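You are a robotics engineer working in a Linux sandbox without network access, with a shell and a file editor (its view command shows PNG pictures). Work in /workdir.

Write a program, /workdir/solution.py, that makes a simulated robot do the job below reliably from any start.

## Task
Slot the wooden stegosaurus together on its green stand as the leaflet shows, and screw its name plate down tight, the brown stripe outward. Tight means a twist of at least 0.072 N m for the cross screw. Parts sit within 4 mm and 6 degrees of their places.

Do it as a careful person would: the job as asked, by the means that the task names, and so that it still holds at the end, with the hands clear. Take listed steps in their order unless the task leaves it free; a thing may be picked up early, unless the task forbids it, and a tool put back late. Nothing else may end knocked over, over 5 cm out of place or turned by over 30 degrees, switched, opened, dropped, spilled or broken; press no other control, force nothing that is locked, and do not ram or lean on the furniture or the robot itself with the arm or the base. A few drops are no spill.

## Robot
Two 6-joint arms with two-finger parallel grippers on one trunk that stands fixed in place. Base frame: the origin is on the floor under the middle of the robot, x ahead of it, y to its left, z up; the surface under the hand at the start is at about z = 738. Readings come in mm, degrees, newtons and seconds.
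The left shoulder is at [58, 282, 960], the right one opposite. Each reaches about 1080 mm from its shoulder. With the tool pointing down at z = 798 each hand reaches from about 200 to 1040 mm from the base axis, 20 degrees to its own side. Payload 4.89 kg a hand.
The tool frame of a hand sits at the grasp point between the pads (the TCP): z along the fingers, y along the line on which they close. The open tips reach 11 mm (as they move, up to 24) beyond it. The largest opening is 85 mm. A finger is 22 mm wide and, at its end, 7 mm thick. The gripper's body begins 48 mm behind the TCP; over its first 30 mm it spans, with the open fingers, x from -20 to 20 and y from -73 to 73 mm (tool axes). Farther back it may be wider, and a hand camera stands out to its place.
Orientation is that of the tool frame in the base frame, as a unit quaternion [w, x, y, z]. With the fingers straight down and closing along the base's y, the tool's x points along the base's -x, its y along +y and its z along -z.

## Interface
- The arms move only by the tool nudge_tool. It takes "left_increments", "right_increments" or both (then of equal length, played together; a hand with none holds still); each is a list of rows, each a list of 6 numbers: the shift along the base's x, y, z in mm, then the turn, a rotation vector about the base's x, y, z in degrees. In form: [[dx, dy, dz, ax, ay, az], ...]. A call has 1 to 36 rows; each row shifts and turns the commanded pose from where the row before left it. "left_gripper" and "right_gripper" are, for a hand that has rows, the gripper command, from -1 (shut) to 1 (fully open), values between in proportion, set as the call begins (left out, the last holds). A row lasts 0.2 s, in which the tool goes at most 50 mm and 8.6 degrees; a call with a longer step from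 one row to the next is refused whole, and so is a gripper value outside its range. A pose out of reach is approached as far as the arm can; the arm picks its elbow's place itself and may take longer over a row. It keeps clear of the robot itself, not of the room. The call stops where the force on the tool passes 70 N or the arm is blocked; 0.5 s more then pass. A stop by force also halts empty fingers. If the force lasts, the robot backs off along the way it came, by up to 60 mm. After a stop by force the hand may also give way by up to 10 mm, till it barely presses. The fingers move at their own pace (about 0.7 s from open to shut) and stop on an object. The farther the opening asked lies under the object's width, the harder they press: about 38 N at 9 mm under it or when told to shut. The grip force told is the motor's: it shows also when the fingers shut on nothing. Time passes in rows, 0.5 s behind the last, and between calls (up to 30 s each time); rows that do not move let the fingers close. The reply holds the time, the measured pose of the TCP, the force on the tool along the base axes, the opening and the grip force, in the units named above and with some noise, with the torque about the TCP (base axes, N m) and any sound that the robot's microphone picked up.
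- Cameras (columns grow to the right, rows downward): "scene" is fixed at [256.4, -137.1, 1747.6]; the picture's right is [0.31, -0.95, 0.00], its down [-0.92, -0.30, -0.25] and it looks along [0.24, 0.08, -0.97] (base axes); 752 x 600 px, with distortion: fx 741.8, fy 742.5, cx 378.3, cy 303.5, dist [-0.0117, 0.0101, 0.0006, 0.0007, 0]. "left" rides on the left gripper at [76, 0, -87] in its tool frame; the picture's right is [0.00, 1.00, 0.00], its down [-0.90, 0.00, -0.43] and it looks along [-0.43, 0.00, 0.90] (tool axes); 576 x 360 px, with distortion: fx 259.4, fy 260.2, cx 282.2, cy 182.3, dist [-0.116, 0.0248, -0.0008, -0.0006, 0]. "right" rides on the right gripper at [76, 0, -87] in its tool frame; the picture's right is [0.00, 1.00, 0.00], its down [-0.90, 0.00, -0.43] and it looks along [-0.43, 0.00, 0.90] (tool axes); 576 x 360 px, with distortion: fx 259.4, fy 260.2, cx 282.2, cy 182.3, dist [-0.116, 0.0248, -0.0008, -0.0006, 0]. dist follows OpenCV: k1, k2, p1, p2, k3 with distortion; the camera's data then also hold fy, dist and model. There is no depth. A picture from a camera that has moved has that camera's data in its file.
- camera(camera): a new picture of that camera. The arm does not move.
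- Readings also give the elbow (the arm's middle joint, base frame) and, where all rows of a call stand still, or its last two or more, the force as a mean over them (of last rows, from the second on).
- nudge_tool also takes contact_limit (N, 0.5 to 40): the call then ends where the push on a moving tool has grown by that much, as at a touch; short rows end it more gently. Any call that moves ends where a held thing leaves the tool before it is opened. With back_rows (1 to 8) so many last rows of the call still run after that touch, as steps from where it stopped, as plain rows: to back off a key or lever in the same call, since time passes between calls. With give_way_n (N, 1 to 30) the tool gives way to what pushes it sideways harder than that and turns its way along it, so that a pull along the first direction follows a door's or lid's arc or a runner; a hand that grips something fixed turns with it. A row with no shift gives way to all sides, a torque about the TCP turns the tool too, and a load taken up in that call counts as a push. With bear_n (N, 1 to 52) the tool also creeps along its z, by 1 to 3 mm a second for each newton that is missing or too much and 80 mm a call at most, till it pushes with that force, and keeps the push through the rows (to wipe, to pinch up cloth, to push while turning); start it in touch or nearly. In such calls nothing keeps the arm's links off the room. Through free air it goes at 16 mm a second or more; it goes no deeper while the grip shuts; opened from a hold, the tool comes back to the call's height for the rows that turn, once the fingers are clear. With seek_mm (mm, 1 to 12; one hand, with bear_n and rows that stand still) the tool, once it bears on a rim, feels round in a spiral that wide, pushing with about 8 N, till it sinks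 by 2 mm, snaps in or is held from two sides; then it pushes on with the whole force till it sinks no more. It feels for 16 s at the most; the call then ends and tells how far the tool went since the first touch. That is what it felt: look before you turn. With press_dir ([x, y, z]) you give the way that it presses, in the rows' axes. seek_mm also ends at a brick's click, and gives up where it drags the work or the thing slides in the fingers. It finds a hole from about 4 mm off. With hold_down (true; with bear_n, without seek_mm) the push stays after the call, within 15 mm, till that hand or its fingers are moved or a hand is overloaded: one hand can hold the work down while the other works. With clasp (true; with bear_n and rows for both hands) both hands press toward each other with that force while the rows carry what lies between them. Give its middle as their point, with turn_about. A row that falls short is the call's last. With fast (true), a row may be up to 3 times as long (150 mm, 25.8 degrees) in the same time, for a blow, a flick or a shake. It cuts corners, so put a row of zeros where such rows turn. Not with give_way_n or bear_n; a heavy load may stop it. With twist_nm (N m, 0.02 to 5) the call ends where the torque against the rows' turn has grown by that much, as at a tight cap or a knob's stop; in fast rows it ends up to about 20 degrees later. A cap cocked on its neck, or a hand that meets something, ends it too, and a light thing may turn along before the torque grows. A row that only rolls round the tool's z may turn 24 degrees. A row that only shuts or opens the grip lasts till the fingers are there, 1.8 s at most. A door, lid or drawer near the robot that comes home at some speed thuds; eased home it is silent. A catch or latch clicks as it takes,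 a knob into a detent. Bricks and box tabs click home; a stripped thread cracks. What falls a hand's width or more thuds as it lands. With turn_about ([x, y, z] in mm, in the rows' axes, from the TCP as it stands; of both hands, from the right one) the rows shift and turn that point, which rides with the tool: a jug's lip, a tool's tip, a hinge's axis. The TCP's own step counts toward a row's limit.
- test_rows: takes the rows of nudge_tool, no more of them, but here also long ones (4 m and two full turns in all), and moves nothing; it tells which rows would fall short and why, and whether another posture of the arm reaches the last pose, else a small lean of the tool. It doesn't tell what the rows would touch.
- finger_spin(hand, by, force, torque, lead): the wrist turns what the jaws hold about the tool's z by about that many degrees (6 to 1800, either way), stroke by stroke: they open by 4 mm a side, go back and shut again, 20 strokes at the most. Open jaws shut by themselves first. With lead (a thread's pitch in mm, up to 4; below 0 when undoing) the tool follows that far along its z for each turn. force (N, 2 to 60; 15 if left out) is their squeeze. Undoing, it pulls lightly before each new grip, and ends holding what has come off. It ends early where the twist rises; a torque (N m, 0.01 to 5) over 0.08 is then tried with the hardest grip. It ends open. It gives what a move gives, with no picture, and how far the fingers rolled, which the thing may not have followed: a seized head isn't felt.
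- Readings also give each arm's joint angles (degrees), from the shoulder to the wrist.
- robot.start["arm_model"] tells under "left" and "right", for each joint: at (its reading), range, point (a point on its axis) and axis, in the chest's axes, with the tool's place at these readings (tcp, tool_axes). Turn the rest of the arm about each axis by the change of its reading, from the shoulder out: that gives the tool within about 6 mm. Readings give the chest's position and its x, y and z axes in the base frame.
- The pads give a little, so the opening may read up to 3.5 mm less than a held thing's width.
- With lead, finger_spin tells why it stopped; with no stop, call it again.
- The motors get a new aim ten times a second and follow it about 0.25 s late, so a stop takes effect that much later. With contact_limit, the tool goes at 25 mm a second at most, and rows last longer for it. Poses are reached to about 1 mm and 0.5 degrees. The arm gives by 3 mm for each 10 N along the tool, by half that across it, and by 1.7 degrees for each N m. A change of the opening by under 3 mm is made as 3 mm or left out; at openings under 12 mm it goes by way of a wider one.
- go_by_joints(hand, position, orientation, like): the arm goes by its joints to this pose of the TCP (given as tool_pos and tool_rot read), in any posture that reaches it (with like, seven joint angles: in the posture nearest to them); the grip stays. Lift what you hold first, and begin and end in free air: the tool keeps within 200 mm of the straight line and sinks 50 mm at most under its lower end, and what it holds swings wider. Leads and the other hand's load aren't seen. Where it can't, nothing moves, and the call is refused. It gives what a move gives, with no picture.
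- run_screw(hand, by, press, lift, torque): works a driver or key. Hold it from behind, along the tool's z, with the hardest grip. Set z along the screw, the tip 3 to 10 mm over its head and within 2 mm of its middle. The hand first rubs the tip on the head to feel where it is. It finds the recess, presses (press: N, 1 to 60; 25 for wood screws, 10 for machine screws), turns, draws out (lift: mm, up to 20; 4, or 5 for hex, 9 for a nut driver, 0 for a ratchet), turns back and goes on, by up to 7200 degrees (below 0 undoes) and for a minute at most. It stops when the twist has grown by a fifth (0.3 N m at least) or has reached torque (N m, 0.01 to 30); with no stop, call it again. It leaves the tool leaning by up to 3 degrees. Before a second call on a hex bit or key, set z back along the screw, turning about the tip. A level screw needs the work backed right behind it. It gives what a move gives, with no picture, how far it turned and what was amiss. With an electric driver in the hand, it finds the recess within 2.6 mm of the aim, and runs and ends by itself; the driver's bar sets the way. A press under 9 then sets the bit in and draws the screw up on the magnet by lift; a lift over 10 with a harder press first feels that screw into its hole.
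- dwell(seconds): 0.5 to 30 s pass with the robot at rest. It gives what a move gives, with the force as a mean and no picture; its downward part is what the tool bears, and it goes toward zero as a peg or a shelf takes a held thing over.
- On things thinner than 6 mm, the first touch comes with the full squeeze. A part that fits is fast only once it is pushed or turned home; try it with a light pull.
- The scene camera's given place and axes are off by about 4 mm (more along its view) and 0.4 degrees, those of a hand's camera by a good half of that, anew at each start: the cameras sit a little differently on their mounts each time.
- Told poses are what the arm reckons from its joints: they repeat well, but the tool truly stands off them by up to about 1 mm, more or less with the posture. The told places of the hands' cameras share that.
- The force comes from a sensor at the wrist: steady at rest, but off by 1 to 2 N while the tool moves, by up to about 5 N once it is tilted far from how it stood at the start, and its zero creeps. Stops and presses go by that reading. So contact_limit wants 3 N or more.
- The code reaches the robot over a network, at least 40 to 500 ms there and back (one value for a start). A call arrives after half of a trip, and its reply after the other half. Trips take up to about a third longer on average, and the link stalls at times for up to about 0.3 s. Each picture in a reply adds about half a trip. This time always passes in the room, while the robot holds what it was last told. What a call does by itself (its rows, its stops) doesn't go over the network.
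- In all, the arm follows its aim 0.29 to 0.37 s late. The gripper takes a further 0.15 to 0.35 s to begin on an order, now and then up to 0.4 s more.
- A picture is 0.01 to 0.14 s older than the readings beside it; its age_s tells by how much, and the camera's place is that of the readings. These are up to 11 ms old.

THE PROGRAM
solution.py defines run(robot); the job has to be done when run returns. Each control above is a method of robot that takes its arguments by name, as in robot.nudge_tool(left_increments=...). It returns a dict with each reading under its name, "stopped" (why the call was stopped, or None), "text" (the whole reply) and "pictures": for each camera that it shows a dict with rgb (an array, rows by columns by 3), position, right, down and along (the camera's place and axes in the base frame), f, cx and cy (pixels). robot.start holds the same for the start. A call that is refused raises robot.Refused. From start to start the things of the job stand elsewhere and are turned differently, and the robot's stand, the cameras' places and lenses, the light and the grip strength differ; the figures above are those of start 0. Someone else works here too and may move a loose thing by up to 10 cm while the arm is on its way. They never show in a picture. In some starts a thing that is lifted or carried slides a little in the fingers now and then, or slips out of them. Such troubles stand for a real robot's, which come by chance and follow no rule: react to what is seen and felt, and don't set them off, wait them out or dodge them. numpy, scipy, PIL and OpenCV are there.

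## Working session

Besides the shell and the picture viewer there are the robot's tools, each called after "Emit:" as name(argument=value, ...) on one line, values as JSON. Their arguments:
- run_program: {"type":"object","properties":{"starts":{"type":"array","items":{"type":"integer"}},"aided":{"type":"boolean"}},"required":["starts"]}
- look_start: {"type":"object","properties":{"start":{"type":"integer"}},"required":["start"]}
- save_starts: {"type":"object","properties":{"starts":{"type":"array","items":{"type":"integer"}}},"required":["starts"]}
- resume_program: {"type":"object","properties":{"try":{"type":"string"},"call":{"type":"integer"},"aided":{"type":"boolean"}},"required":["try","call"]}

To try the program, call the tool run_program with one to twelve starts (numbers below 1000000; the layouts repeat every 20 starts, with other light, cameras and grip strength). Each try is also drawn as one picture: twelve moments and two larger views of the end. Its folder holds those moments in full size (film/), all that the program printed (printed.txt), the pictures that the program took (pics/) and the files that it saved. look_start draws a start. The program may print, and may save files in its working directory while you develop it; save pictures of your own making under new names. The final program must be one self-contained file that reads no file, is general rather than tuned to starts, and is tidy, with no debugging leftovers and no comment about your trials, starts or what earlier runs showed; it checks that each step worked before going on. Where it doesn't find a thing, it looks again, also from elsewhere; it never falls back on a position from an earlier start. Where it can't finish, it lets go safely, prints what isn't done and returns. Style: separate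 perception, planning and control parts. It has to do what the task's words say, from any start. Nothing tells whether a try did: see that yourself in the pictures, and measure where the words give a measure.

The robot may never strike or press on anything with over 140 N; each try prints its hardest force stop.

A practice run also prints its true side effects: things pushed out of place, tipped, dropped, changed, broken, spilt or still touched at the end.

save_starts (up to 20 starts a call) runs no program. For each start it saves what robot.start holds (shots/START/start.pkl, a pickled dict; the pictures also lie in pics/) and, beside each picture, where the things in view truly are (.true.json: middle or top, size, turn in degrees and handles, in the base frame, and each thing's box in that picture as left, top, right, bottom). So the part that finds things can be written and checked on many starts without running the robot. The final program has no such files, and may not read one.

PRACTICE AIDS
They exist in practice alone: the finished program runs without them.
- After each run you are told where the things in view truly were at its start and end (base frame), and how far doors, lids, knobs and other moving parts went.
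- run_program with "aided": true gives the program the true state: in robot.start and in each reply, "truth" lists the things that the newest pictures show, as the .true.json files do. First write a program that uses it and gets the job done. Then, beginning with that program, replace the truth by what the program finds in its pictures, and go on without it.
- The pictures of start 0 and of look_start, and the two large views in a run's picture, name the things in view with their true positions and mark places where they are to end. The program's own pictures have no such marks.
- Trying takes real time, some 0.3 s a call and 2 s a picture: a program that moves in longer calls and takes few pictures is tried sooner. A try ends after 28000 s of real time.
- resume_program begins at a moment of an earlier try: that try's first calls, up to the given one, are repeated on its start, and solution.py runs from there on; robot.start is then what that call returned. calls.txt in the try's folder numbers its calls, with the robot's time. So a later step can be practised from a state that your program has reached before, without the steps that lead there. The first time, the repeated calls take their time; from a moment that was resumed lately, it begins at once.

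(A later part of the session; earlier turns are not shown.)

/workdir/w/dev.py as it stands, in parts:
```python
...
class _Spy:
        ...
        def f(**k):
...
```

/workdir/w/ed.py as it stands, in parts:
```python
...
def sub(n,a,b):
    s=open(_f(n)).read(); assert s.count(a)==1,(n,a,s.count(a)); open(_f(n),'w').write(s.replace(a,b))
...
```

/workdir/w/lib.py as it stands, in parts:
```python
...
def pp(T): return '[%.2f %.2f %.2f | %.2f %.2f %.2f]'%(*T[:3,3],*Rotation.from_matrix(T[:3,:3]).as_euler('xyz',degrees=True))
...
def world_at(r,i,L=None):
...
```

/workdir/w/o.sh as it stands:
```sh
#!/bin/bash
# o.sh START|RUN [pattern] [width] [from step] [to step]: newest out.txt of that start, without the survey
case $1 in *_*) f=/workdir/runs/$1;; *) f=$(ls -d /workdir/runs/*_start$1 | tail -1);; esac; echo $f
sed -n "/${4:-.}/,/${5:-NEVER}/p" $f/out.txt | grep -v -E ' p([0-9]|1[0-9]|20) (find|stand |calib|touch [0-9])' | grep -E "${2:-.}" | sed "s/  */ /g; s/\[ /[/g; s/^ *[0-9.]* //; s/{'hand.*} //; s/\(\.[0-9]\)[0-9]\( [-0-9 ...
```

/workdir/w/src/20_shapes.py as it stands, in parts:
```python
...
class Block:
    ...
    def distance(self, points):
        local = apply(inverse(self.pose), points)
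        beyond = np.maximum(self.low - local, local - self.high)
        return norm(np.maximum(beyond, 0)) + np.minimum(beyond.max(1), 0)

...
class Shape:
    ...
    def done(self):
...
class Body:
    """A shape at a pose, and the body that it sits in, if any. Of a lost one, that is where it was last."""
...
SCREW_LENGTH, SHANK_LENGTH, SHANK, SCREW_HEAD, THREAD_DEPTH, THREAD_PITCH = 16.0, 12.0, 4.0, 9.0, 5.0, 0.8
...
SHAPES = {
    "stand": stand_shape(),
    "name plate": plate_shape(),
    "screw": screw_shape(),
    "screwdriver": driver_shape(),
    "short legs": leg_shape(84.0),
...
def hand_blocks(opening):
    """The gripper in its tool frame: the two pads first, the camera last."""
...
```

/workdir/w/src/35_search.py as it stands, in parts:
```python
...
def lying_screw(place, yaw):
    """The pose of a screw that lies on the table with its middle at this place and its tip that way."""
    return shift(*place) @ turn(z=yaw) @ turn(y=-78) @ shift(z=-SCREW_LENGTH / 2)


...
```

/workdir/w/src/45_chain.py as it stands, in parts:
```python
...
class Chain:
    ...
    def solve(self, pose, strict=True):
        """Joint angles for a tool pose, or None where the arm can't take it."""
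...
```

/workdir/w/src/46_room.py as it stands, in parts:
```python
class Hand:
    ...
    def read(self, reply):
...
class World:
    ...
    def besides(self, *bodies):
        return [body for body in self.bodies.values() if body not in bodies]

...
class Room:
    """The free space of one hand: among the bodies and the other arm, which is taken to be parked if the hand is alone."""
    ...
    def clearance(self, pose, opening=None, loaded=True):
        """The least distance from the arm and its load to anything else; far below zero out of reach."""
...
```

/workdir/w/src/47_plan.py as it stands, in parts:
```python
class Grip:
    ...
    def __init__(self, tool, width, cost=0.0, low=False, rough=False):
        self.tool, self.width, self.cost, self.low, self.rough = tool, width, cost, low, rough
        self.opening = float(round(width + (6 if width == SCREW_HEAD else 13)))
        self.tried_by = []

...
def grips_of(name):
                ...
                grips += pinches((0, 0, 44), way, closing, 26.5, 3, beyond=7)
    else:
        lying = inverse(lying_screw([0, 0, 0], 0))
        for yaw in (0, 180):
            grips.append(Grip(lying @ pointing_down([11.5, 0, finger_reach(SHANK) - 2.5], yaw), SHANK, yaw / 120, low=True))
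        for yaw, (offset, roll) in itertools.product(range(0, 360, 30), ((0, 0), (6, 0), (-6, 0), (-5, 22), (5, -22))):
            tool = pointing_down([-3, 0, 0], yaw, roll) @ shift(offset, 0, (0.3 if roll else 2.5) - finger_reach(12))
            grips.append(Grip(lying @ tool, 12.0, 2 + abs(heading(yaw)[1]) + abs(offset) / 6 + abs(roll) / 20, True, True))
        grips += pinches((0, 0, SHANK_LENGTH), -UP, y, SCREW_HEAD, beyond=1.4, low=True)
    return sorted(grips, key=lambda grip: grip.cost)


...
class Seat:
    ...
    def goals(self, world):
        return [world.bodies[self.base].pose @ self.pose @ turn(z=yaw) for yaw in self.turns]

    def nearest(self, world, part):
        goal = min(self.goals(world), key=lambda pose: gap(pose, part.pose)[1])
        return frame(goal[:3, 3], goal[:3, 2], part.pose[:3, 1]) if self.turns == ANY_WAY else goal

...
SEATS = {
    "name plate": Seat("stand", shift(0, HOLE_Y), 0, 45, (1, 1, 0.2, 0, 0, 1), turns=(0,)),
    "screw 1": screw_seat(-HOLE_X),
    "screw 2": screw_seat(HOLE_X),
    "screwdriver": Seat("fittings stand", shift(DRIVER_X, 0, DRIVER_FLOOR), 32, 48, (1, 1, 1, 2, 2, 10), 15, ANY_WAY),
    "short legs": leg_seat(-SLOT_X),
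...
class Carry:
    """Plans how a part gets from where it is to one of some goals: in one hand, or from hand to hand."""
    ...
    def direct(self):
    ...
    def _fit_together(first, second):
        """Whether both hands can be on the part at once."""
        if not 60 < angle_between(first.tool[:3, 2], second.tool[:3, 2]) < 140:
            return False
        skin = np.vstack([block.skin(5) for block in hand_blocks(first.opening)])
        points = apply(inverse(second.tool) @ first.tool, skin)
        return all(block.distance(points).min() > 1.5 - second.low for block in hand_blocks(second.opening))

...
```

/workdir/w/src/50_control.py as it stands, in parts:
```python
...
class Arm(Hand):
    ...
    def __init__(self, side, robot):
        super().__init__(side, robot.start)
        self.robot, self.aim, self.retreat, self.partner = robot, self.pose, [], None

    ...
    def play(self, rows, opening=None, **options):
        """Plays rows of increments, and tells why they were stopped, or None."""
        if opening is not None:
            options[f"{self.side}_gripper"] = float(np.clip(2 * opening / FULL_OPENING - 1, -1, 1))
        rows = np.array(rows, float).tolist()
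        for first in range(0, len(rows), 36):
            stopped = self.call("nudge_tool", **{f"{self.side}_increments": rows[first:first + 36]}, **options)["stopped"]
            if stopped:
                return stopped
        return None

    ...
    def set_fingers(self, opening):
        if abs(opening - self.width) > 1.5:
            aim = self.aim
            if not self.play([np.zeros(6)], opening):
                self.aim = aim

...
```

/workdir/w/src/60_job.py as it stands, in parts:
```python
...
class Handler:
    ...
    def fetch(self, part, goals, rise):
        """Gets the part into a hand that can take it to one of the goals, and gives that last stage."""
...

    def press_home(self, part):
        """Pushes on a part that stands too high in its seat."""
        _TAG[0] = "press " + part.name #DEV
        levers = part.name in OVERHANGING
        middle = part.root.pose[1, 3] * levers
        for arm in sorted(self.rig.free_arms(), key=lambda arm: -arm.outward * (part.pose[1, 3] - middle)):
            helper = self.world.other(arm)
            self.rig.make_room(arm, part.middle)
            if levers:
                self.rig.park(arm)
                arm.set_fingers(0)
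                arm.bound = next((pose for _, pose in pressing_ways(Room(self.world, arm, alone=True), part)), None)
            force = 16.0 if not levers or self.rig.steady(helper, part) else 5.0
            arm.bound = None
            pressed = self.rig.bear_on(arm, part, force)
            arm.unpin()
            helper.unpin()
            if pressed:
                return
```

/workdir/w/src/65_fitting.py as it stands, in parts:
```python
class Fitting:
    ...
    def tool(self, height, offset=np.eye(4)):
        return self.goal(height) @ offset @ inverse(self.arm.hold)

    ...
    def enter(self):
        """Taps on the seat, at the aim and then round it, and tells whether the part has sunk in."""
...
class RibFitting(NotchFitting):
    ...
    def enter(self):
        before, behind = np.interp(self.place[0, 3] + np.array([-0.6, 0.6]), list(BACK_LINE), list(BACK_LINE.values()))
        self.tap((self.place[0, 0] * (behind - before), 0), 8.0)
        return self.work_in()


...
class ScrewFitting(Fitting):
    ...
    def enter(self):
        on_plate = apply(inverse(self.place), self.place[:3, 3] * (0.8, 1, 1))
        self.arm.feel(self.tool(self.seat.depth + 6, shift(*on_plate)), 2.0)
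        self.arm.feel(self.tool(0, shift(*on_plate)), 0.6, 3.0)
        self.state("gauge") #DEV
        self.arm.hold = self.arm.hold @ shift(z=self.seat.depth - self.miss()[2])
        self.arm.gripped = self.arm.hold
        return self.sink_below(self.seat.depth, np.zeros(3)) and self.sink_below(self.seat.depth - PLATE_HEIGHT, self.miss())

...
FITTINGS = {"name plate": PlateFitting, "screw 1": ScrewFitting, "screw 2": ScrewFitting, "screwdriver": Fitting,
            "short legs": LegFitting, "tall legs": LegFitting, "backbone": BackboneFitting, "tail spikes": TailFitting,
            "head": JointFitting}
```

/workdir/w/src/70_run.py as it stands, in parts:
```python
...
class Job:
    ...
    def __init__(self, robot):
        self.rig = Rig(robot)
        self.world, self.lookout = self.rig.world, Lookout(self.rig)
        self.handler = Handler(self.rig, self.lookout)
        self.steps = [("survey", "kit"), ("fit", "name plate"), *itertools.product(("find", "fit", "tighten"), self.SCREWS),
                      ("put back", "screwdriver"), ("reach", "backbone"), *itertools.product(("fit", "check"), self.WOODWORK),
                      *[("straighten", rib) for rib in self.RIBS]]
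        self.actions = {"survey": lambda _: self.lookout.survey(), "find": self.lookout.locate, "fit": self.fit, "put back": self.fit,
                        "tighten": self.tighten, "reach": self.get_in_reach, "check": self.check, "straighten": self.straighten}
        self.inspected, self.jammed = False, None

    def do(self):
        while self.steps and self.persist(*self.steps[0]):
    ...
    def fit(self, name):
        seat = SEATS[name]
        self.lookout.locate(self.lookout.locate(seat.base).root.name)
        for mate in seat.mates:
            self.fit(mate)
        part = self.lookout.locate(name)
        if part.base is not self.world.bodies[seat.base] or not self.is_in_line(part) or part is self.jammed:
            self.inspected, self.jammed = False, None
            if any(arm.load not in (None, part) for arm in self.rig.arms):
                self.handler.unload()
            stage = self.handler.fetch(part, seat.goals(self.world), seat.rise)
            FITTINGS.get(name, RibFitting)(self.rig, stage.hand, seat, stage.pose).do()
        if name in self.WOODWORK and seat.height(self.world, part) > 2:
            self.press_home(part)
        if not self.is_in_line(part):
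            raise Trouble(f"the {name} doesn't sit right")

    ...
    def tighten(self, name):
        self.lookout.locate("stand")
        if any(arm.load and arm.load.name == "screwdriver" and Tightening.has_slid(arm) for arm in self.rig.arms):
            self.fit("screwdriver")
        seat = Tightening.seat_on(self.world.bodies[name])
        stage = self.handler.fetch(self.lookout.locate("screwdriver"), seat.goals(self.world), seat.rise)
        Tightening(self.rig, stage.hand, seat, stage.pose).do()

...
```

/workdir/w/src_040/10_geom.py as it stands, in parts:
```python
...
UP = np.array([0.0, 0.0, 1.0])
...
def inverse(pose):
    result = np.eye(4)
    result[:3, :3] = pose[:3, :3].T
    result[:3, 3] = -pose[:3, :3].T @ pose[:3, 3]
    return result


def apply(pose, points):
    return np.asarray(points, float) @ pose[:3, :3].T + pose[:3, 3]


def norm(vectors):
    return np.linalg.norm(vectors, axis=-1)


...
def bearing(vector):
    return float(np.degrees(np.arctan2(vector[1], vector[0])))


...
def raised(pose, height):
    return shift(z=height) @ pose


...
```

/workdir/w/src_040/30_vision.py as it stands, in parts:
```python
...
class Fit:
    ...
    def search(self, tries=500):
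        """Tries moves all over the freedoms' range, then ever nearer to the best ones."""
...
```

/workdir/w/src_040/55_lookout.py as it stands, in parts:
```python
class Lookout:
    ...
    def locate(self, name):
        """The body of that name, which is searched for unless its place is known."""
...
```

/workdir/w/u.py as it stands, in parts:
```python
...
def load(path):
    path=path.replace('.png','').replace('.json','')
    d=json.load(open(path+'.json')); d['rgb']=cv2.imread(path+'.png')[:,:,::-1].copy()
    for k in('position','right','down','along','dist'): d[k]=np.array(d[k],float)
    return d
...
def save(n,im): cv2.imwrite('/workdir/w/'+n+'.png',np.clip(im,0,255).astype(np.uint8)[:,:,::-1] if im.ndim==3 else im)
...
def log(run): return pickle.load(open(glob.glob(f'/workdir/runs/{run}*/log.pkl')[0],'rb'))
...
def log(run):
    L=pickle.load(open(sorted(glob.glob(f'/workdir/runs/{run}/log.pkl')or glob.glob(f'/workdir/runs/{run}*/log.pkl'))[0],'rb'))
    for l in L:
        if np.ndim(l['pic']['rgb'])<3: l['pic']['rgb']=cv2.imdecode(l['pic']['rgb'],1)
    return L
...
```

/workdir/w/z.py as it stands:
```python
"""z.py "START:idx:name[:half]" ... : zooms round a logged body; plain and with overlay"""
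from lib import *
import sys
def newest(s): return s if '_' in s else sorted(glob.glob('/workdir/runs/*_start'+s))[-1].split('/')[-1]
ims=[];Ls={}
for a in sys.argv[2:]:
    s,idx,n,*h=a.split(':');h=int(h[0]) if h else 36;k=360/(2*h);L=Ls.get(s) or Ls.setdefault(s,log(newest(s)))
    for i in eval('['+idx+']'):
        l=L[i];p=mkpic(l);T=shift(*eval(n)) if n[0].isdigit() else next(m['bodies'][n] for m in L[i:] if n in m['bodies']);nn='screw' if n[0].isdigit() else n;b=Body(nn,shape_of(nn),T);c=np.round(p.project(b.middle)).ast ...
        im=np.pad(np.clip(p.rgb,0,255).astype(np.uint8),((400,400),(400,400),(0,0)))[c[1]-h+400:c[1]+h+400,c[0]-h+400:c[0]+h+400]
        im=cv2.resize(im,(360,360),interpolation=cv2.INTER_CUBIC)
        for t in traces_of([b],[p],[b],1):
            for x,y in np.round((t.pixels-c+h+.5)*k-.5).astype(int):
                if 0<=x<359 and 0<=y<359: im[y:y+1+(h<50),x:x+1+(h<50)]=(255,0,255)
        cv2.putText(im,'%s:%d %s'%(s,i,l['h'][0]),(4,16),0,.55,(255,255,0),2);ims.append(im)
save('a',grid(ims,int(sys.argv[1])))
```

```bash
cd /workdir/w; cat > t42.py <<'EOF'
from lib import *
import re
for r in sorted(glob.glob('/workdir/runs/03[2-9]*')+glob.glob('/workdir/runs/04*')):
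    o=open(r+'/out.txt').read() if glob.glob(r+'/out.txt') else '';m=re.search(r'grasp screwdriver ([\d.]+)',o)
    if not m: continue
    L=pickle.load(open(r+'/log.pkl','rb'));l=[l for l in L if l['tag']=='take screwdriver'][0];f=l['bodies'].get('fittings stand')
    print(r[-11:],m[1],'%.0f %.0f'%((bearing(l['bodies']['screwdriver'][:3,0])-bearing(f[:3,0]))%90,(bearing(tool(l,l['h'])[:3,0])-bearing(f[:3,0]))%180),end=' | ')
EOF
python t42.py; echo; sed -n '/^def driver_shape/,/^def rack/p' src/20_shapes.py; ./o.sh 87 "STEP|TROUB|grasp|gauge|tap|seated|sighted|offered|low|TRUTH|spin|hover|plan" 170 "STEP fit screw 1" | head -90
```

```text
032_start44 36.00 65 65 | 032_start45 31.30 90 90 | 032_start50 36.00 55 145 | /032_start6 35.30 45 46 | 035_start44 31.60 14 104 | 035_start45 31.60 14 104 | 035_start50 31.60 8 98 | 039_start60 34.80 15 15 | 039_start63 31.60 10 100 | 039_start64 31.20 2 92 | 040_start61 31.60 11 101 | 040_start62 34.30 14 14 | 040_start65 31.50 9 99 | 040_start67 34.40 13 14 | 040_start68 31.20 2 92 | 040_start69 31.60 7 97 | 042_start70 31.50 11 101 | 042_start71 31.20 20 110 | 042_start72 31.60 8 98 | 042_start82 31.20 3 93 | 
def driver_shape():
    section = circle(2, sides=24)
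    section = section / (np.abs(section) ** 3.1).sum(1, keepdims=True) ** (1 / 3.1) * (0.492, 0.508)
    handle = [(44.8, 20.8), (46.8, 26), (55.6, 23.6), (61.6, 28.5), (67, 30.8), (78.6, 32.4), (87.5, 32.4), (92.3, 29), (95, 17),
              (DRIVER_LENGTH, 8)]
    return with_blade(Shape("cap", 2.0).turned(section, handle, lambda z: z < 55.6 or z > 87.5))


RACK_PITCH, RACK_FLOOR, REST_FLOOR, PLATE_X, PLATE_SHELF = 46.0, 4.0, 12.0, -96.6, 20.0
DRIVER_X, DRIVER_FLOOR, DRIVER_RIM = 111.0, 3.0, 35.2
SPARE_HOLES = (8.3, 48.3)
RACKS = {"long rack": ("yellow rib", "red rib", "blue rib", "tall legs"), "short rack": ("orange rib", "tail spikes", "short legs")}
RACKED = {part: rack for rack, parts in RACKS.items() for part in parts}
HOLDERS = {**RACKED, "backbone": "backbone rest", "name plate": "fittings stand", "screwdriver": "fittings stand"}


def rack_shape(slots):
/workdir/runs/042_start87
c103 p36 STEP fit screw 1
c103 p36 plan screw 1 right [23.8 0.0 1.3 | 180.0 -78.0 180.0] 0.00 left [0.0 0.0 35.0 | 180.0 0.0 180.0] 0.00
c107 p37 hover screw 1 0.77 [367.3 -467.2 742.5 | 0.0 -77.9 -153.4] [0.0 -0.2 -0.0 | -0.8 0.0 -0.1]
c107 p37 TRUTH oss screw [375 -464 745] y-158 t77 rel[309. -89. -13.]; oss screw [349 -42 745] y-153 t78 rel[-98. -202. -13.]
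c110 p37 low 0.23
c112 p37 grasp screw 1 4.1 4.00 [0.1 0.6 2.5]
c119 p39 offered [0.2 1.0 -1.3 | 0.0 0.0 0.0] [0.4 0.0 0.0 | -0.0 0.3 -0.0] [0.4 0.3 0.6]
c122 p39 low 2.41
c124 p39 grasp screw 1 9.2 9.00 [-1.6 2.3 -1.8]
c129 p40 sighted [1.1 0.0 0.7 | -0.0 0.1 -0.0] [0.4 0.6 0.3 ] [-0.0 -0.2 -0.0 | 0.0 0.0 0.2]
c131 p41 sighted [1.2 0.0 0.9 | 0.0 -0.1 0.0] [0.4 0.6 0.3] [-0.0 -0.2 -0.0 | 0.0 0.0 0.2]
c134 p41 gauge [5.4 -5.8 5.4 | 0.1 -0.0 0.0] [0. -0.1 0.6]
c136 p41 tap [5.5 -5.8 6.9 | 0.1 -0.0 0.0] [0.2 0.1 0.5]
c138 p41 tap [5.1 -5.3 6.9 | 0.1 -0.0 0.0] [-0.2 -0.1 0.1]
c140 p41 tap [6.2 -6.2 6.6 | -0.1 0.3 -0.4] [-0.4 -0.2 0.5]
c142 p41 tap [5.9 -5.2 6.7 | -0.3 -0.4 0.0] [0.1 -0.3 0.1]
c144 p41 tap [4.7 -6.1 6.8 | 0.1 -0.4 -0.0] [0.1 -0.3 -0.5]
c146 p41 tap [5.7 -6.5 6.8 | -0.0 0.7 -0.0] [0. -0.1 -0.3]
c148 p41 tap [4.9 -4.5 6.7 | -0.2 0.0 0.0] [0.1 -0.5 0.8]
c150 p41 tap [5.0 -7.1 6.6 | 0.3 -0.5 -0.0] [0.5 -0.2 0.3]
c152 p41 tap [7.5 -5.5 6.7 | -0.3 0.2 -0.0] [-0.3 -0.1 0. ]
c154 p41 tap [2.4 -5.5 6.8 | 0.4 0.2 -0.0] [0.5 -0.2 0.7]
c156 p41 tap [6.9 -7.8 6.5 | -0.1 -0.1 -0.0] [0. -0.1 -0.6]
c158 p41 tap [6.5 -2.8 6.7 | 0.0 -0.2 0.0] [-0.1 -0.2 0.2]
c160 p41 tap [2.8 -7.7 6.8 | -0.1 0.0 -0.0] [0.6 -0.4 -0.2]
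c162 p41 tap [8.1 -6.5 6.4 | -0.1 0.0 -0.0] [0. 0.1 -0.1]
c173 p42 sighted [-0.2 0.2 -0.1 | 1.0 0.1 -0.0] [0.2 0.6 0.4] [0.1 -0.1 0.0 | 0.0 0.0 0.2]
c175 p43 sighted [-0.6 -0.1 -0.5 | -0.2 0.0 0.0] [0.3 0.6 0.3] [-0.1 -0.1 -0.0 | 0.0 0.0 0.2]
c178 p43 gauge [5.0 -5.7 5.9 | -0.3 0.0 -0.0] [0.3 0.4 0.7]
c180 p43 tap [-0.2 0.1 -0.4 | 0.0 -0.0 -0.0] [0.2 0.4 0.7]
c183 p43 > finger_spin ['fingers rolled: 900.0', 'strokes: 7']
c186 p44 seated screw 1 0.43 [-0.1 0.0 -2.3 | -0.2 -1.0 0.0] name plate 0.50 [-0.0 -0.2 0.0 | 0.0 0.0 0.1]
c186 p44 TRUTH ame plate [485 -171 760] y-103 t0 rel[-0. -43. 2.]; oss screw [494 -134 760] y123 t0 rel[-38. -43. 2.]; oss screw [349 -42 745] y-153 t78 rel[-95. -205. -1
c186 p44 STEP fit screw 2
c186 p44 plan screw 2 right [23.8 0.0 1.3 | 180.0 -78.0 180.0] 0.00 left [0.0 0.0 35.0 | 180.0 0.0 180.0] 0.00
c191 p45 hover screw 2 0.52 [342.0 -39.1 742.5 | 0.0 -78.0 159.9] [0.1 0.4 -0.4 | 1.6 -0.0 0.3]
c191 p45 TRUTH oss screw [494 -134 760] y123 t0 rel[-38. -43. 2.]; oss screw [349 -42 745] y-153 t78 rel[-95. -205. -13.]
c194 p45 low 0.36
c196 p45 grasp screw 2 4.1 4.00 [1. 0.7 0.7]
c203 p47 offered [0.1 1.0 -0.7 | 0.0 0.0 -0.0] [0.7 0.0 -0.5 | 0.0 1.0 -0.2] [0.3 0.3 0.6]
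c206 p47 low 2.58
c208 p47 grasp screw 2 15.5 9.00 [-1.4 0.8 -4.9]
c209 p47 TROUBLE the screw 2 isn't where it was
c210 p47 STEP fit screw 2
c223 p53 TRUTH oss screw [494 -134 760] y123 t0 rel[-38. -43. 2.]; oss screw [529 -125 766] y-80 t180 rel[-55. -11. 8.]
c223 p53 plan screw 2 left [23.8 0.0 1.3 | 180.0 -78.0 180.0] 0.00 right [0.0 0.0 35.0 | 180.0 0.0 180.0] 0.00
c227 p54 hover screw 2 0.64 [539.8 -117.8 758.9 | 0.0 -78.0 36.8] [-0.0 -0.0 0.1 | 2.5 -0.0 0.5]
c227 p54 TRUTH oss screw [494 -134 760] y123 t0 rel[-38. -43. 2.]; oss screw [529 -125 766] y-80 t180 rel[-55. -11. 8.]
c230 p54 low 0.72
c232 p54 grasp screw 2 0.0 4.00 [-0.1 -0.8 -0.4]
c232 p54 TROUBLE the screw 2 isn't where it was
c233 p54 STEP fit screw 2
c246 p60 TRUTH oss screw [494 -134 760] y123 t0 rel[-38. -43. 2.]; oss screw [529 -125 766] y-80 t180 rel[-55. -11. 8.]
c246 p60 plan screw 2 right [23.8 0.0 1.3 | 180.0 -78.0 180.0] 0.00 left [0.0 0.0 35.0 | 180.0 0.0 180.0] 0.00
c249 p61 hover screw 2 0.60 [538.8 -118.1 758.9 | 0.0 -78.0 37.0] [-0.0 0.0 0.2 | 2.8 -0.0 0.6]
c249 p61 TRUTH oss screw [494 -134 760] y123 t0 rel[-38. -43. 2.]; oss screw [529 -125 766] y-80 t180 rel[-55. -11. 8.]
c252 p61 low 1.05
c254 p61 grasp screw 2 0.0 4.00 [0. 1.1 -0.2]
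c254 p61 TROUBLE the screw 2 isn't where it was
c255 p61 STEP fit screw 2
c267 p67 TRUTH oss screw [494 -134 760] y123 t0 rel[-38. -43. 2.]; oss screw [529 -125 766] y-78 t180 rel[-55. -11. 8.]
c267 p67 plan screw 2 left [23.8 0.0 1.3 | 180.0 -78.0 180.0] 0.00 right [0.0 0.0 35.0 | 180.0 0.0 180.0] 0.00
c271 p68 hover screw 2 0.71 [539.1 -117.8 758.9 | 0.0 -78.0 38.1] [0.1 -0.5 -0.5 | 2.0 -0.0 0.4]
c271 p68 TRUTH oss screw [494 -134 760] y123 t0 rel[-38. -43. 2.]; oss screw [529 -125 766] y-78 t180 rel[-55. -11. 8.]
c274 p68 low 0.76
c276 p68 grasp screw 2 0.0 4.00 [-0.7 -1.1 -0.9]
c276 p68 TROUBLE the screw 2 isn't where it was
```

```bash
cd /workdir/w; grep -E "^c20[3-9] " ../runs/042_start87/calls.log | cut -c1-260; python z.py 3 "87:44,45,46:screw 2:25" "87:50,51,52:529,-125,766:25"; ./o.sh 89 "STEP|TROUB|grasp| screw \[|plan|stopover" 170 | cut -c1-150 | tail -32
```

```text
c204 nudge_tool left {'left_increments': [0.9, -8.8, -7.5, 1.1, -0.1, -0.1, 4], 'contact_limit': 4.0} [530.1, -91.4, 900.8] [-0.7, 1.6, -2.7] [-0.36, -0.08, 0.07] 14.8 None None
c205 nudge_tool left {'left_increments': [-0.2, -16.5, -20.5, 0.1, 0.0, -0.0, 10], 'contact_limit': 4.0} [529.7, -107.3, 880.6] [-0.7, 1.3, -2.8] [-0.35, -0.06, 0.05] 14.8 None None
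c206 nudge_tool left {'left_increments': [-0.1, -4.4, -5.4, 0.1, 0.0, -0.0, 8], 'contact_limit': 3.0} [529.4, -110.6, 875.2] [-2.0, 2.0, -1.8] [-0.33, -0.1, 0.08] 15.9 stopped in row 8 (left hand): the force on the tool changed by as much as was asked (hand on
c207 nudge_tool left {'left_increments': [0.0, 0.3, 0.7, 0.0, -0.0, -0.0, 1]} [529.5, -110.8, 875.5] [-1.2, 1.3, -3.7] [-0.28, -0.1, 0.08] 15.9 None None
c208 nudge_tool left {'left_increments': [0.0, 0.0, 0.0, 0.0, 0.0, 0.0, 1], 'left_gripper': -1.0} [529.5, -110.7, 875.7] [-1.4, 0.8, -4.9] [-0.3, -0.11, 0.06] 15.5 None None
c209 nudge_tool left {'left_increments': [0.0, 24.7, 31.0, -0.1, 0.0, 0.0, 5]} [529.0, -86.2, 906.7] [-1.0, 0.9, -3.8] [-0.39, -0.11, 0.06] 0.0 stopped in row 5 (right hand): the held thing left the tool; the commanded pose is now the measured one thud
c170 p41 TRUTH oss screw [229 -329 734] y107 t78 rel[224. -172. -12.]; oss screw [499 6 734] y-110 t78 rel[-142. 55. -12.]
c175 p42 screw [169.4 -21.3 733.0] 0.08 [174.3 -23.9 731.4 | 0.0 -78.0 1.0]
c180 p44 screw [209.9 -54.3 733.0] 0.04 [204.0 -55.3 731.3 | 0.0 -78.0 -96.9]
c180 p44 TRUTH oss screw [229 -329 734] y107 t78 rel[224. -172. -12.]; oss screw [499 6 734] y-110 t78 rel[-142. 55. -12.]
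c187 p47 screw [499.4 85.1 733.0] 0.29 [510.3 85.2 731.4 | 0.0 -78.0 0.7]
c187 p47 TRUTH oss screw [229 -329 734] y107 t78 rel[224. -172. -12.]; oss screw [499 6 734] y-110 t78 rel[-142. 55. -12.]
c194 p50 screw [298.4 -9.3 733.0] 0.17 [291.0 -0.4 731.3 | 0.0 -78.0 120.3]
c194 p50 TRUTH oss screw [229 -329 734] y107 t78 rel[224. -172. -12.]; oss screw [499 6 734] y-110 t78 rel[-142. 55. -12.]
c200 p53 screw [329.9 -325.8 733.0] 0.16 [333.5 -336.8 731.4 | 0.0 -78.0 -57.1]
c200 p53 TRUTH oss screw [229 -329 734] y107 t78 rel[224. -172. -12.]; oss screw [499 6 734] y-110 t78 rel[-142. 55. -12.]
c204 p55 screw [244.4 -499.8 733.0] 0.25 [242.2 -500.0 731.4 | 0.0 -78.0 87.4]
c204 p55 TRUTH oss screw [229 -329 734] y107 t78 rel[224. -172. -12.]; oss screw [499 6 734] y-110 t78 rel[-142. 55. -12.]
c210 p58 screw [494.9 -355.8 733.0] 0.21 [484.6 -368.6 731.4 | -0.0 -78.0 -120.0]
c210 p58 TRUTH oss screw [229 -329 734] y107 t78 rel[224. -172. -12.]; oss screw [499 6 734] y-110 t78 rel[-142. 55. -12.]
c216 p61 screw [506.9 -45.3 733.0] 0.12 [512.5 -44.8 731.4 | -0.0 -78.0 -0.4]
c216 p61 TRUTH oss screw [229 -329 734] y107 t78 rel[224. -172. -12.]; oss screw [499 6 734] y-110 t78 rel[-142. 55. -12.]
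c222 p64 screw [332.9 -97.8 733.0] 0.05 [332.3 -94.7 731.4 | -0.0 -78.0 26.0]
c222 p64 TRUTH oss screw [229 -329 734] y107 t78 rel[224. -172. -12.]; oss screw [499 6 734] y-110 t78 rel[-142. 55. -12.]
c250 p77 screw [473.0 -230.6 749.4] 0.12 [478.4 -216.6 747.7 | 0.0 -78.0 95.7]
c250 p77 TRUTH oss screw [229 -329 734] y107 t78 rel[224. -172. -12.]; oss screw [499 6 734] y-110 t78 rel[-142. 55. -12.]
c256 p80 screw [495.5 -38.4 749.2 ] 0.06 [496.3 -37.3 747.5 | 0.0 -78.0 117.7]
c256 p80 TRUTH oss screw [229 -329 734] y107 t78 rel[224. -172. -12.]; oss screw [499 6 734] y-110 t78 rel[-142. 55. -12.]
c263 p83 screw [498.1 7.3 733.0] 0.71 [505.8 2.4 731.4 | 0.0 -78.0 -31.3]
c263 p83 TRUTH oss screw [229 -329 734] y107 t78 rel[224. -172. -12.]; oss screw [499 6 734] y-110 t78 rel[-142. 55. -12.]
c263 p83 STEP fit screw 1
c263 p83 TROUBLE no hand can take the screw 1 there
c265 p83 STEP fit screw 1
c265 p83 TROUBLE no hand can take the screw 1 there
c267 p83 STEP fit screw 1
c267 p83 TROUBLE no hand can take the screw 1 there
c268 p83 STEP fit screw 1
c268 p83 TROUBLE no hand can take the screw 1 there
```

View /workdir/w/a.png

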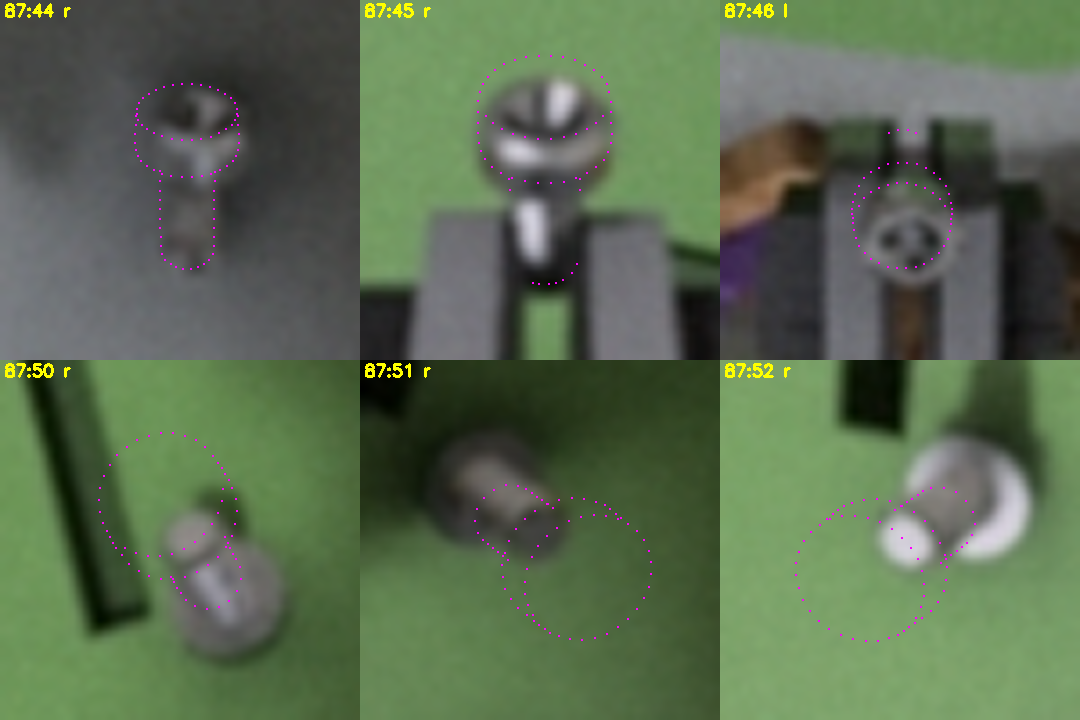

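```bash
cd /workdir/w; cat > t42.py <<'EOF'
import re,glob
for f in sorted(glob.glob('/workdir/runs/03[2-9]*/out.txt')+glob.glob('/workdir/runs/04*/out.txt')):
    O=open(f).read().split('\n')
    try: C={l.split()[0]:l for l in open(f.replace('out.txt','calls.log'))}
    except Exception: continue
    for i,l in enumerate(O):
        if re.search(r'grasp screw \d [\d.]+ 9.00',l):
            lo=[m for m in O[i-6:i] if ' low ' in m]
            if not lo: print(f[14:-8],'no touch');continue
            c=C[lo[-1].split()[1]];w=re.search(r'\] ([\d.]+) (stopped|None)',c)[1]
            g=[m for m in O[i:i+25] if 'gauge' in m][:1]
            print(f[15:-8].replace('_start',':'),lo[-1].split()[-1],w,l.split()[6],g and re.search(r'gauge \[\S+ \S+ (\S+)',g[0])[1],end=' | ')
EOF
python t42.py
```

```text
32:44 -0.33 16.0 8.80 9.30 | 32:44 0.52 14.8 9.20 7.05 | 32:45 -0.47 15.2 8.70 7.52 | 32:45 1.00 15.2 9.30 6.44 | 32:50 1.14 15.2 8.80 7.24 | 32:50 -0.09 16.8 8.80 7.49 | 32:6 0.75 14.8 9.20 6.91 | 32:6 0.98 15.7 8.80 5.51 | 35:44 0.86 15.6 9.20 7.20 | 35:44 0.22 15.2 8.80 6.15 | 35:45 0.88 14.9 8.70 7.74 | 35:45 0.83 15.5 8.70 6.68 | 35:50 -0.34 17.2 8.80 7.81 | 35:50 1.21 15.2 8.80 6.34 | 39:60 0.07 15.1 8.30 8.65 | 39:60 2.22 15.1 8.80 7.60 | 39:61 1.07 15.3 9.20 6.93 | 39:62 0.81 16.0 15.30 3.50 | 39:62 0.81 16.0 8.80 3.50 | 39:62 1.35 15.6 8.80 5.37 | 39:63 -0.36 17.3 8.90 7.80 | 39:63 -0.37 16.7 8.90 7.40 | 39:64 0.40 15.2 9.20 6.47 | 39:64 1.27 15.6 9.20 5.95 | 40:61 1.75 15.5 8.80 5.60 | 40:61 1.17 15.5 8.80 6.76 | 40:62 -0.47 15.6 15.30 5.85 | 40:62 1.57 15.3 8.80 5.85 | 40:62 1.83 15.3 9.20 5.83 | 40:65 -0.33 17.2 8.70 7.68 | 40:65 1.90 15.2 9.20 6.50 | 40:67 2.51 15.5 8.80 5.85 | 40:67 0.88 14.0 9.20 7.20 | 40:68 -1.05 17.3 8.70 8.26 | 40:68 -0.97 16.7 8.70 8.34 |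 40:69 -0.87 16.8 8.80 10.18 | 40:69 1.99 15.6 14.80 7.29 | 40:69 1.99 15.6 8.80 7.29 | 42:70 1.72 15.0 8.80 5.74 | 42:70 0.70 14.0 9.10 6.37 | 42:71 1.75 15.6 8.70 5.04 | 42:71 0.82 14.1 9.10 6.97 | 42:72 1.14 14.8 9.20 5.85 | 42:72 1.14 14.8 9.20 6.31 | 42:82 2.19 15.2 9.00 6.20 | 42:82 1.24 14.0 9.40 6.81 | 42:87 2.41 15.9 9.20 5.40 | 42:87 2.58 15.9 15.50 [] | 
```

```bash
cd /workdir/w; cat > t43.py <<'EOF'
import re,glob,json,collections
D=collections.defaultdict(dict)
for f in glob.glob('/workdir/runs/*/out.txt'):
    m=re.search(r'calibrated \[(\S+) (\S+) (\S+)',open(f).read());s=int(f.split('start')[1].split('/')[0])
    if m: D[s%20][s]=(round(float(m[1])),round(float(m[2])))
for f in glob.glob('/workdir/shots/*/pics/*.true.json'):
    j=json.load(open(f));s=int(f.split('/')[3])
    for t in (j if isinstance(j,list) else j['things']):
        if t['name']=='dinosaur stand' and 'centre' in t: D[s%20][s]=tuple(int(v) for v in t['centre'][:2])
for k in sorted(D): print(k,' '.join('%d:%d,%d'%(s,*v) for s,v in sorted(D[k].items())))
EOF
python t43.py
```

```text
0 0:522,-134 20:522,-134 40:522,-134 60:522,-134
1 1:545,63 21:545,63 41:545,64 61:545,64
2 2:470,-174 22:471,-175 42:470,-174 62:470,-174 82:469,-174
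3 3:674,-40 43:773,-34 63:773,-34
4 4:611,-16 44:611,-16 64:611,-16
5 5:734,-125 25:735,-123 45:734,-125 65:735,-125
6 6:439,-73 26:439,-73 46:439,-73
7 7:526,-180 27:525,-179 47:526,-180 67:526,-180 87:527,-181
8 8:693,-99 48:693,-99 68:693,-99
9 9:879,-117 49:879,-117 69:880,-117 89:427,-127
10 10:696,-62 30:696,-62 50:696,-62 70:696,-63
11 11:545,57 51:545,57 71:546,57
12 12:720,34 32:720,33 52:720,34 72:720,34
13 13:490,-222 53:490,-222
14 14:663,-4 54:663,-4
15 15:738,-29 55:738,-29
16 16:730,23 56:730,23
17 17:495,-214 57:495,-214
18 18:442,-148 58:442,-148
19 19:774,-10 59:774,-10
```

Emit:
save_starts(starts=[100,101,102,103,104,105,106,107,108,109,110,111,112,113,114,115,116,117,118,119])

```text
shots/100: start.pkl, pics/000_scene.true.json, pics/000_right.true.json, pics/000_left.true.json
shots/101: start.pkl, pics/000_scene.true.json, pics/000_right.true.json, pics/000_left.true.json
shots/102: start.pkl, pics/000_scene.true.json, pics/000_right.true.json, pics/000_left.true.json
shots/103: start.pkl, pics/000_scene.true.json, pics/000_right.true.json, pics/000_left.true.json
shots/104: start.pkl, pics/000_scene.true.json, pics/000_right.true.json, pics/000_left.true.json
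shots/105: start.pkl, pics/000_scene.true.json, pics/000_right.true.json, pics/000_left.true.json
shots/106: start.pkl, pics/000_scene.true.json, pics/000_right.true.json, pics/000_left.true.json
shots/107: start.pkl, pics/000_scene.true.json, pics/000_right.true.json, pics/000_left.true.json
shots/108: start.pkl, pics/000_scene.true.json, pics/000_right.true.json, pics/000_left.true.json
shots/109: start.pkl, pics/000_scene.true.json, pics/000_right.true.json, pics/000_left.true.json
shots/110: start.pkl, pics/000_scene.true.json, pics/000_right.true.json, pics/000_left.true.json
shots/111: start.pkl, pics/000_scene.true.json, pics/000_right.true.json, pics/000_left.true.json
shots/112: start.pkl, pics/000_scene.true.json, pics/000_right.true.json, pics/000_left.true.json
shots/113: start.pkl, pics/000_scene.true.json, pics/000_right.true.json, pics/000_left.true.json
shots/114: start.pkl, pics/000_scene.true.json, pics/000_right.true.json, pics/000_left.true.json
shots/115: start.pkl, pics/000_scene.true.json, pics/000_right.true.json, pics/000_left.true.json
shots/116: start.pkl, pics/000_scene.true.json, pics/000_right.true.json, pics/000_left.true.json
shots/117: start.pkl, pics/000_scene.true.json, pics/000_right.true.json, pics/000_left.true.json
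shots/118: start.pkl, pics/000_scene.true.json, pics/000_right.true.json, pics/000_left.true.json
shots/119: start.pkl, pics/000_scene.true.json, pics/000_right.true.json, pics/000_left.true.json
```

```bash
cd /workdir/w; python t43.py | awk '{print $1,$2,$NF}' | tr '\n' '|'; grep -l . ../runs/*_start{29,23}/out.txt | head -3; grep -h "calibrated" ../runs/*_start{29,23}/out.txt | cut -c1-80 | head -3
```

```text
0 0:522,-134 100:522,-134|1 1:545,63 101:545,64|2 2:470,-174 102:470,-174|3 3:674,-40 103:773,-34|4 4:611,-16 104:611,-16|5 5:734,-125 105:734,-125|6 6:439,-73 106:439,-73|7 7:526,-180 107:526,-180|8 8:693,-99 108:693,-99|9 9:879,-117 109:879,-117|10 10:696,-62 110:696,-62|11 11:545,57 111:545,57|12 12:720,34 112:720,34|13 13:490,-222 113:490,-222|14 14:663,-4 114:663,-4|15 15:738,-29 115:738,-29|16 16:730,23 116:730,23|17 17:495,-214 117:495,-214|18 18:442,-148 118:442,-148|19 19:774,-10 119:774,-10|../runs/014_start29/out.txt
../runs/014_start23/out.txt
```

```bash
cd /workdir/w; cat > e2.py <<'EOF'
from ed import *
sub('65',"        self.arm.gripped = self.arm.hold\n        return self.sink","        self.arm.gripped, self.part.pose = self.arm.hold, self.arm.pose @ self.arm.hold\n        return self.sink")
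sub('47',"-UP, y, SCREW_HEAD, beyond=1.4, low=True)","-UP, y, SCREW_HEAD, beyond=0.9)")
sub('47',"> 1.5 - second.low for","> 1.1 for")
sub('47',"(6 if width == SCREW_HEAD else 13)","(5 if width == SCREW_HEAD else 13)")
sub('50',"""        if opening is not None:
""","""        if opening is not None:
            self.ordered = opening
""")
sub('50',"if abs(opening - self.width) > 1.5:","if max(abs(opening - self.width), abs(opening - self.ordered)) > 1.5:")
sub('50',"self.robot, self.aim, self.retreat, self.partner = robot, self.pose, [], None","self.robot, self.partner = robot, None\n        self.aim, self.ordered, self.retreat = self.pose, self.width, []")
sub('70',"""            stage = self.handler.fetch(part, seat.goals(self.world), seat.rise)
            FITTINGS""","""            stage = self.handler.fetch(part, self.goals_of(part), seat.rise)
            FITTINGS""")
sub('70',"""    def press_home(self, part):
""","""    def goals_of(self, part):
        \"\"\"The poses that the part may end in; the screwdriver is to be turned as it was, if that can be done.\"\"\"
        seat = SEATS[part.name]
        if part.name == "screwdriver":
            former = [seat.nearest(self.world, self.driver_as_found)]
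            if Carry(self.world, part, former, seat.rise).direct():
                return former
        return seat.goals(self.world)

    def press_home(self, part):
""")
sub('70',"""        self.lookout.locate("stand")
        if any(arm.load and arm.load.name == "screwdriver" and Tightening""","""        self.lookout.locate("stand")
        driver = self.lookout.locate("screwdriver")
        self.driver_as_found = self.driver_as_found or copy.copy(driver)
        if any(arm.load is driver and Tightening""")
sub('70','self.handler.fetch(self.lookout.locate("screwdriver"), seat','self.handler.fetch(driver, seat')
sub('70',"self.inspected, self.jammed = False, None\n\n    def do","self.inspected, self.jammed, self.driver_as_found = False, None, None\n\n    def do")
EOF
python e2.py; sed -n '/^class Body/,/^def notch/p;/^def screw_shape/,/^def with/p' src/20_shapes.py; cat > t42.py <<'EOF'
from lib import *
import collections
L=log('042_start89');w=world_at('042_start89',len(L)-1,L);p=w.enter(Body('screw 1',SHAPES['screw'],lying_screw([499,6,w.table+3.3],-31.3)))
for n,b in w.bodies.items(): print(n,pp(b.pose)) if norm(b.middle-p.middle)<250 else 0
for a in w.hands:
  room=Room(w,a,without=[p],alone=True);R=[]
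  for g in grips_of('screw 1'):
    T=raised(p.pose@g.tool,2)
    if a.chain.solve(T) is None: continue
    d={b.name:min((round(float(k.distance(apply(inverse(T),b.cloud)).min()),1),i) for i,k in enumerate(hand_blocks(g.opening))) for b in w.besides(p)}
    R.append((round(room.clearance(T,g.opening,False),1),g.rough,round(bearing(T[:3,1])),sorted(d.items(),key=lambda x:x[1])[:2]))
  print(a.side,*sorted(R,key=lambda r:-r[0])[:5],sep='\n')
im=np.hstack([l['pic']['rgb'] for l in L[80:82]]);save(im)
EOF
python t42.py
```

```text
class Body:
    """A shape at a pose, and the body that it sits in, if any. Of a lost one, that is where it was last."""

    def __init__(self, name, shape, pose):
        self.name, self.shape, self.pose, self.base, self.lost = name, shape, pose, None, False

    @property
    def root(self):
        return self.base.root if self.base else self

    @property
    def middle(self):
        return apply(self.pose, self.shape.middle)

    @property
    def cloud(self):
        return apply(self.pose, self.shape.cloud)


def notch(mouth, depth):
def screw_shape():
    profile = [(0, 3.6), (0.7, 4.8), (SHANK_LENGTH, 4.8), (SHANK_LENGTH, SCREW_HEAD), (SCREW_LENGTH - 0.3, 8.7)]
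    return Shape(None, 1.0).turned(circle(1), profile).done()


def with_blade(shape):
stand [427.19 -128.14 746.08 | -0.04 -0.08 -96.67]
backbone [559.63 -102.44 741.86 | 0.00 0.00 -90.90]
backbone rest [559.95 -102.29 730.02 | 0.00 0.00 -90.86]
yellow rib [431.68 115.63 734.01 | 0.00 0.00 0.82]
red rib [385.57 115.42 733.92 | 0.00 0.00 0.83]
blue rib [339.50 114.91 733.95 | 0.00 0.00 -177.74]
long rack [408.70 115.42 729.75 | 0.00 0.00 0.43]
tall legs [477.91 116.22 733.85 | 0.00 0.00 0.54]
name plate [385.09 -123.39 746.13 | -0.04 -0.08 -96.64]
head [267.75 -6.84 729.85 | 0.00 0.00 -157.65]
screw 1 [505.69 1.93 731.41 | 0.00 -78.00 -31.30]
left
(9.8, True, 59, [('tall legs', (12.2, 8)), ('red rib', (15.9, 14))])
(9.8, True, 89, [('tall legs', (16.2, 8)), ('stand', (16.8, 3))])
(9.8, True, 89, [('stand', (16.5, 3)), ('backbone', (20.4, 9))])
(9.8, True, -91, [('stand', (16.5, 2)), ('backbone', (20.4, 8))])
(9.8, True, -91, [('tall legs', (16.2, 9)), ('stand', (16.8, 2))])
right
(9.8, True, 59, [('tall legs', (12.2, 8)), ('red rib', (15.9, 14))])
(9.8, True, -121, [('tall legs', (12.2, 9)), ('stand', (16.1, 2))])
(9.8, True, 89, [('tall legs', (16.2, 8)), ('stand', (16.8, 3))])
(9.8, True, 89, [('stand', (16.5, 3)), ('backbone', (20.4, 9))])
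(9.8, True, -91, [('stand', (16.5, 2)), ('backbone', (20.4, 8))])Traceback (most recent call last):
  File "/workdir/w/t42.py", line 13, in <module>
    im=np.hstack([l['pic']['rgb'] for l in L[80:82]]);save(im)
                                                      ~~~~^^^^
TypeError: save() missing 1 required positional argument: 'im'
```

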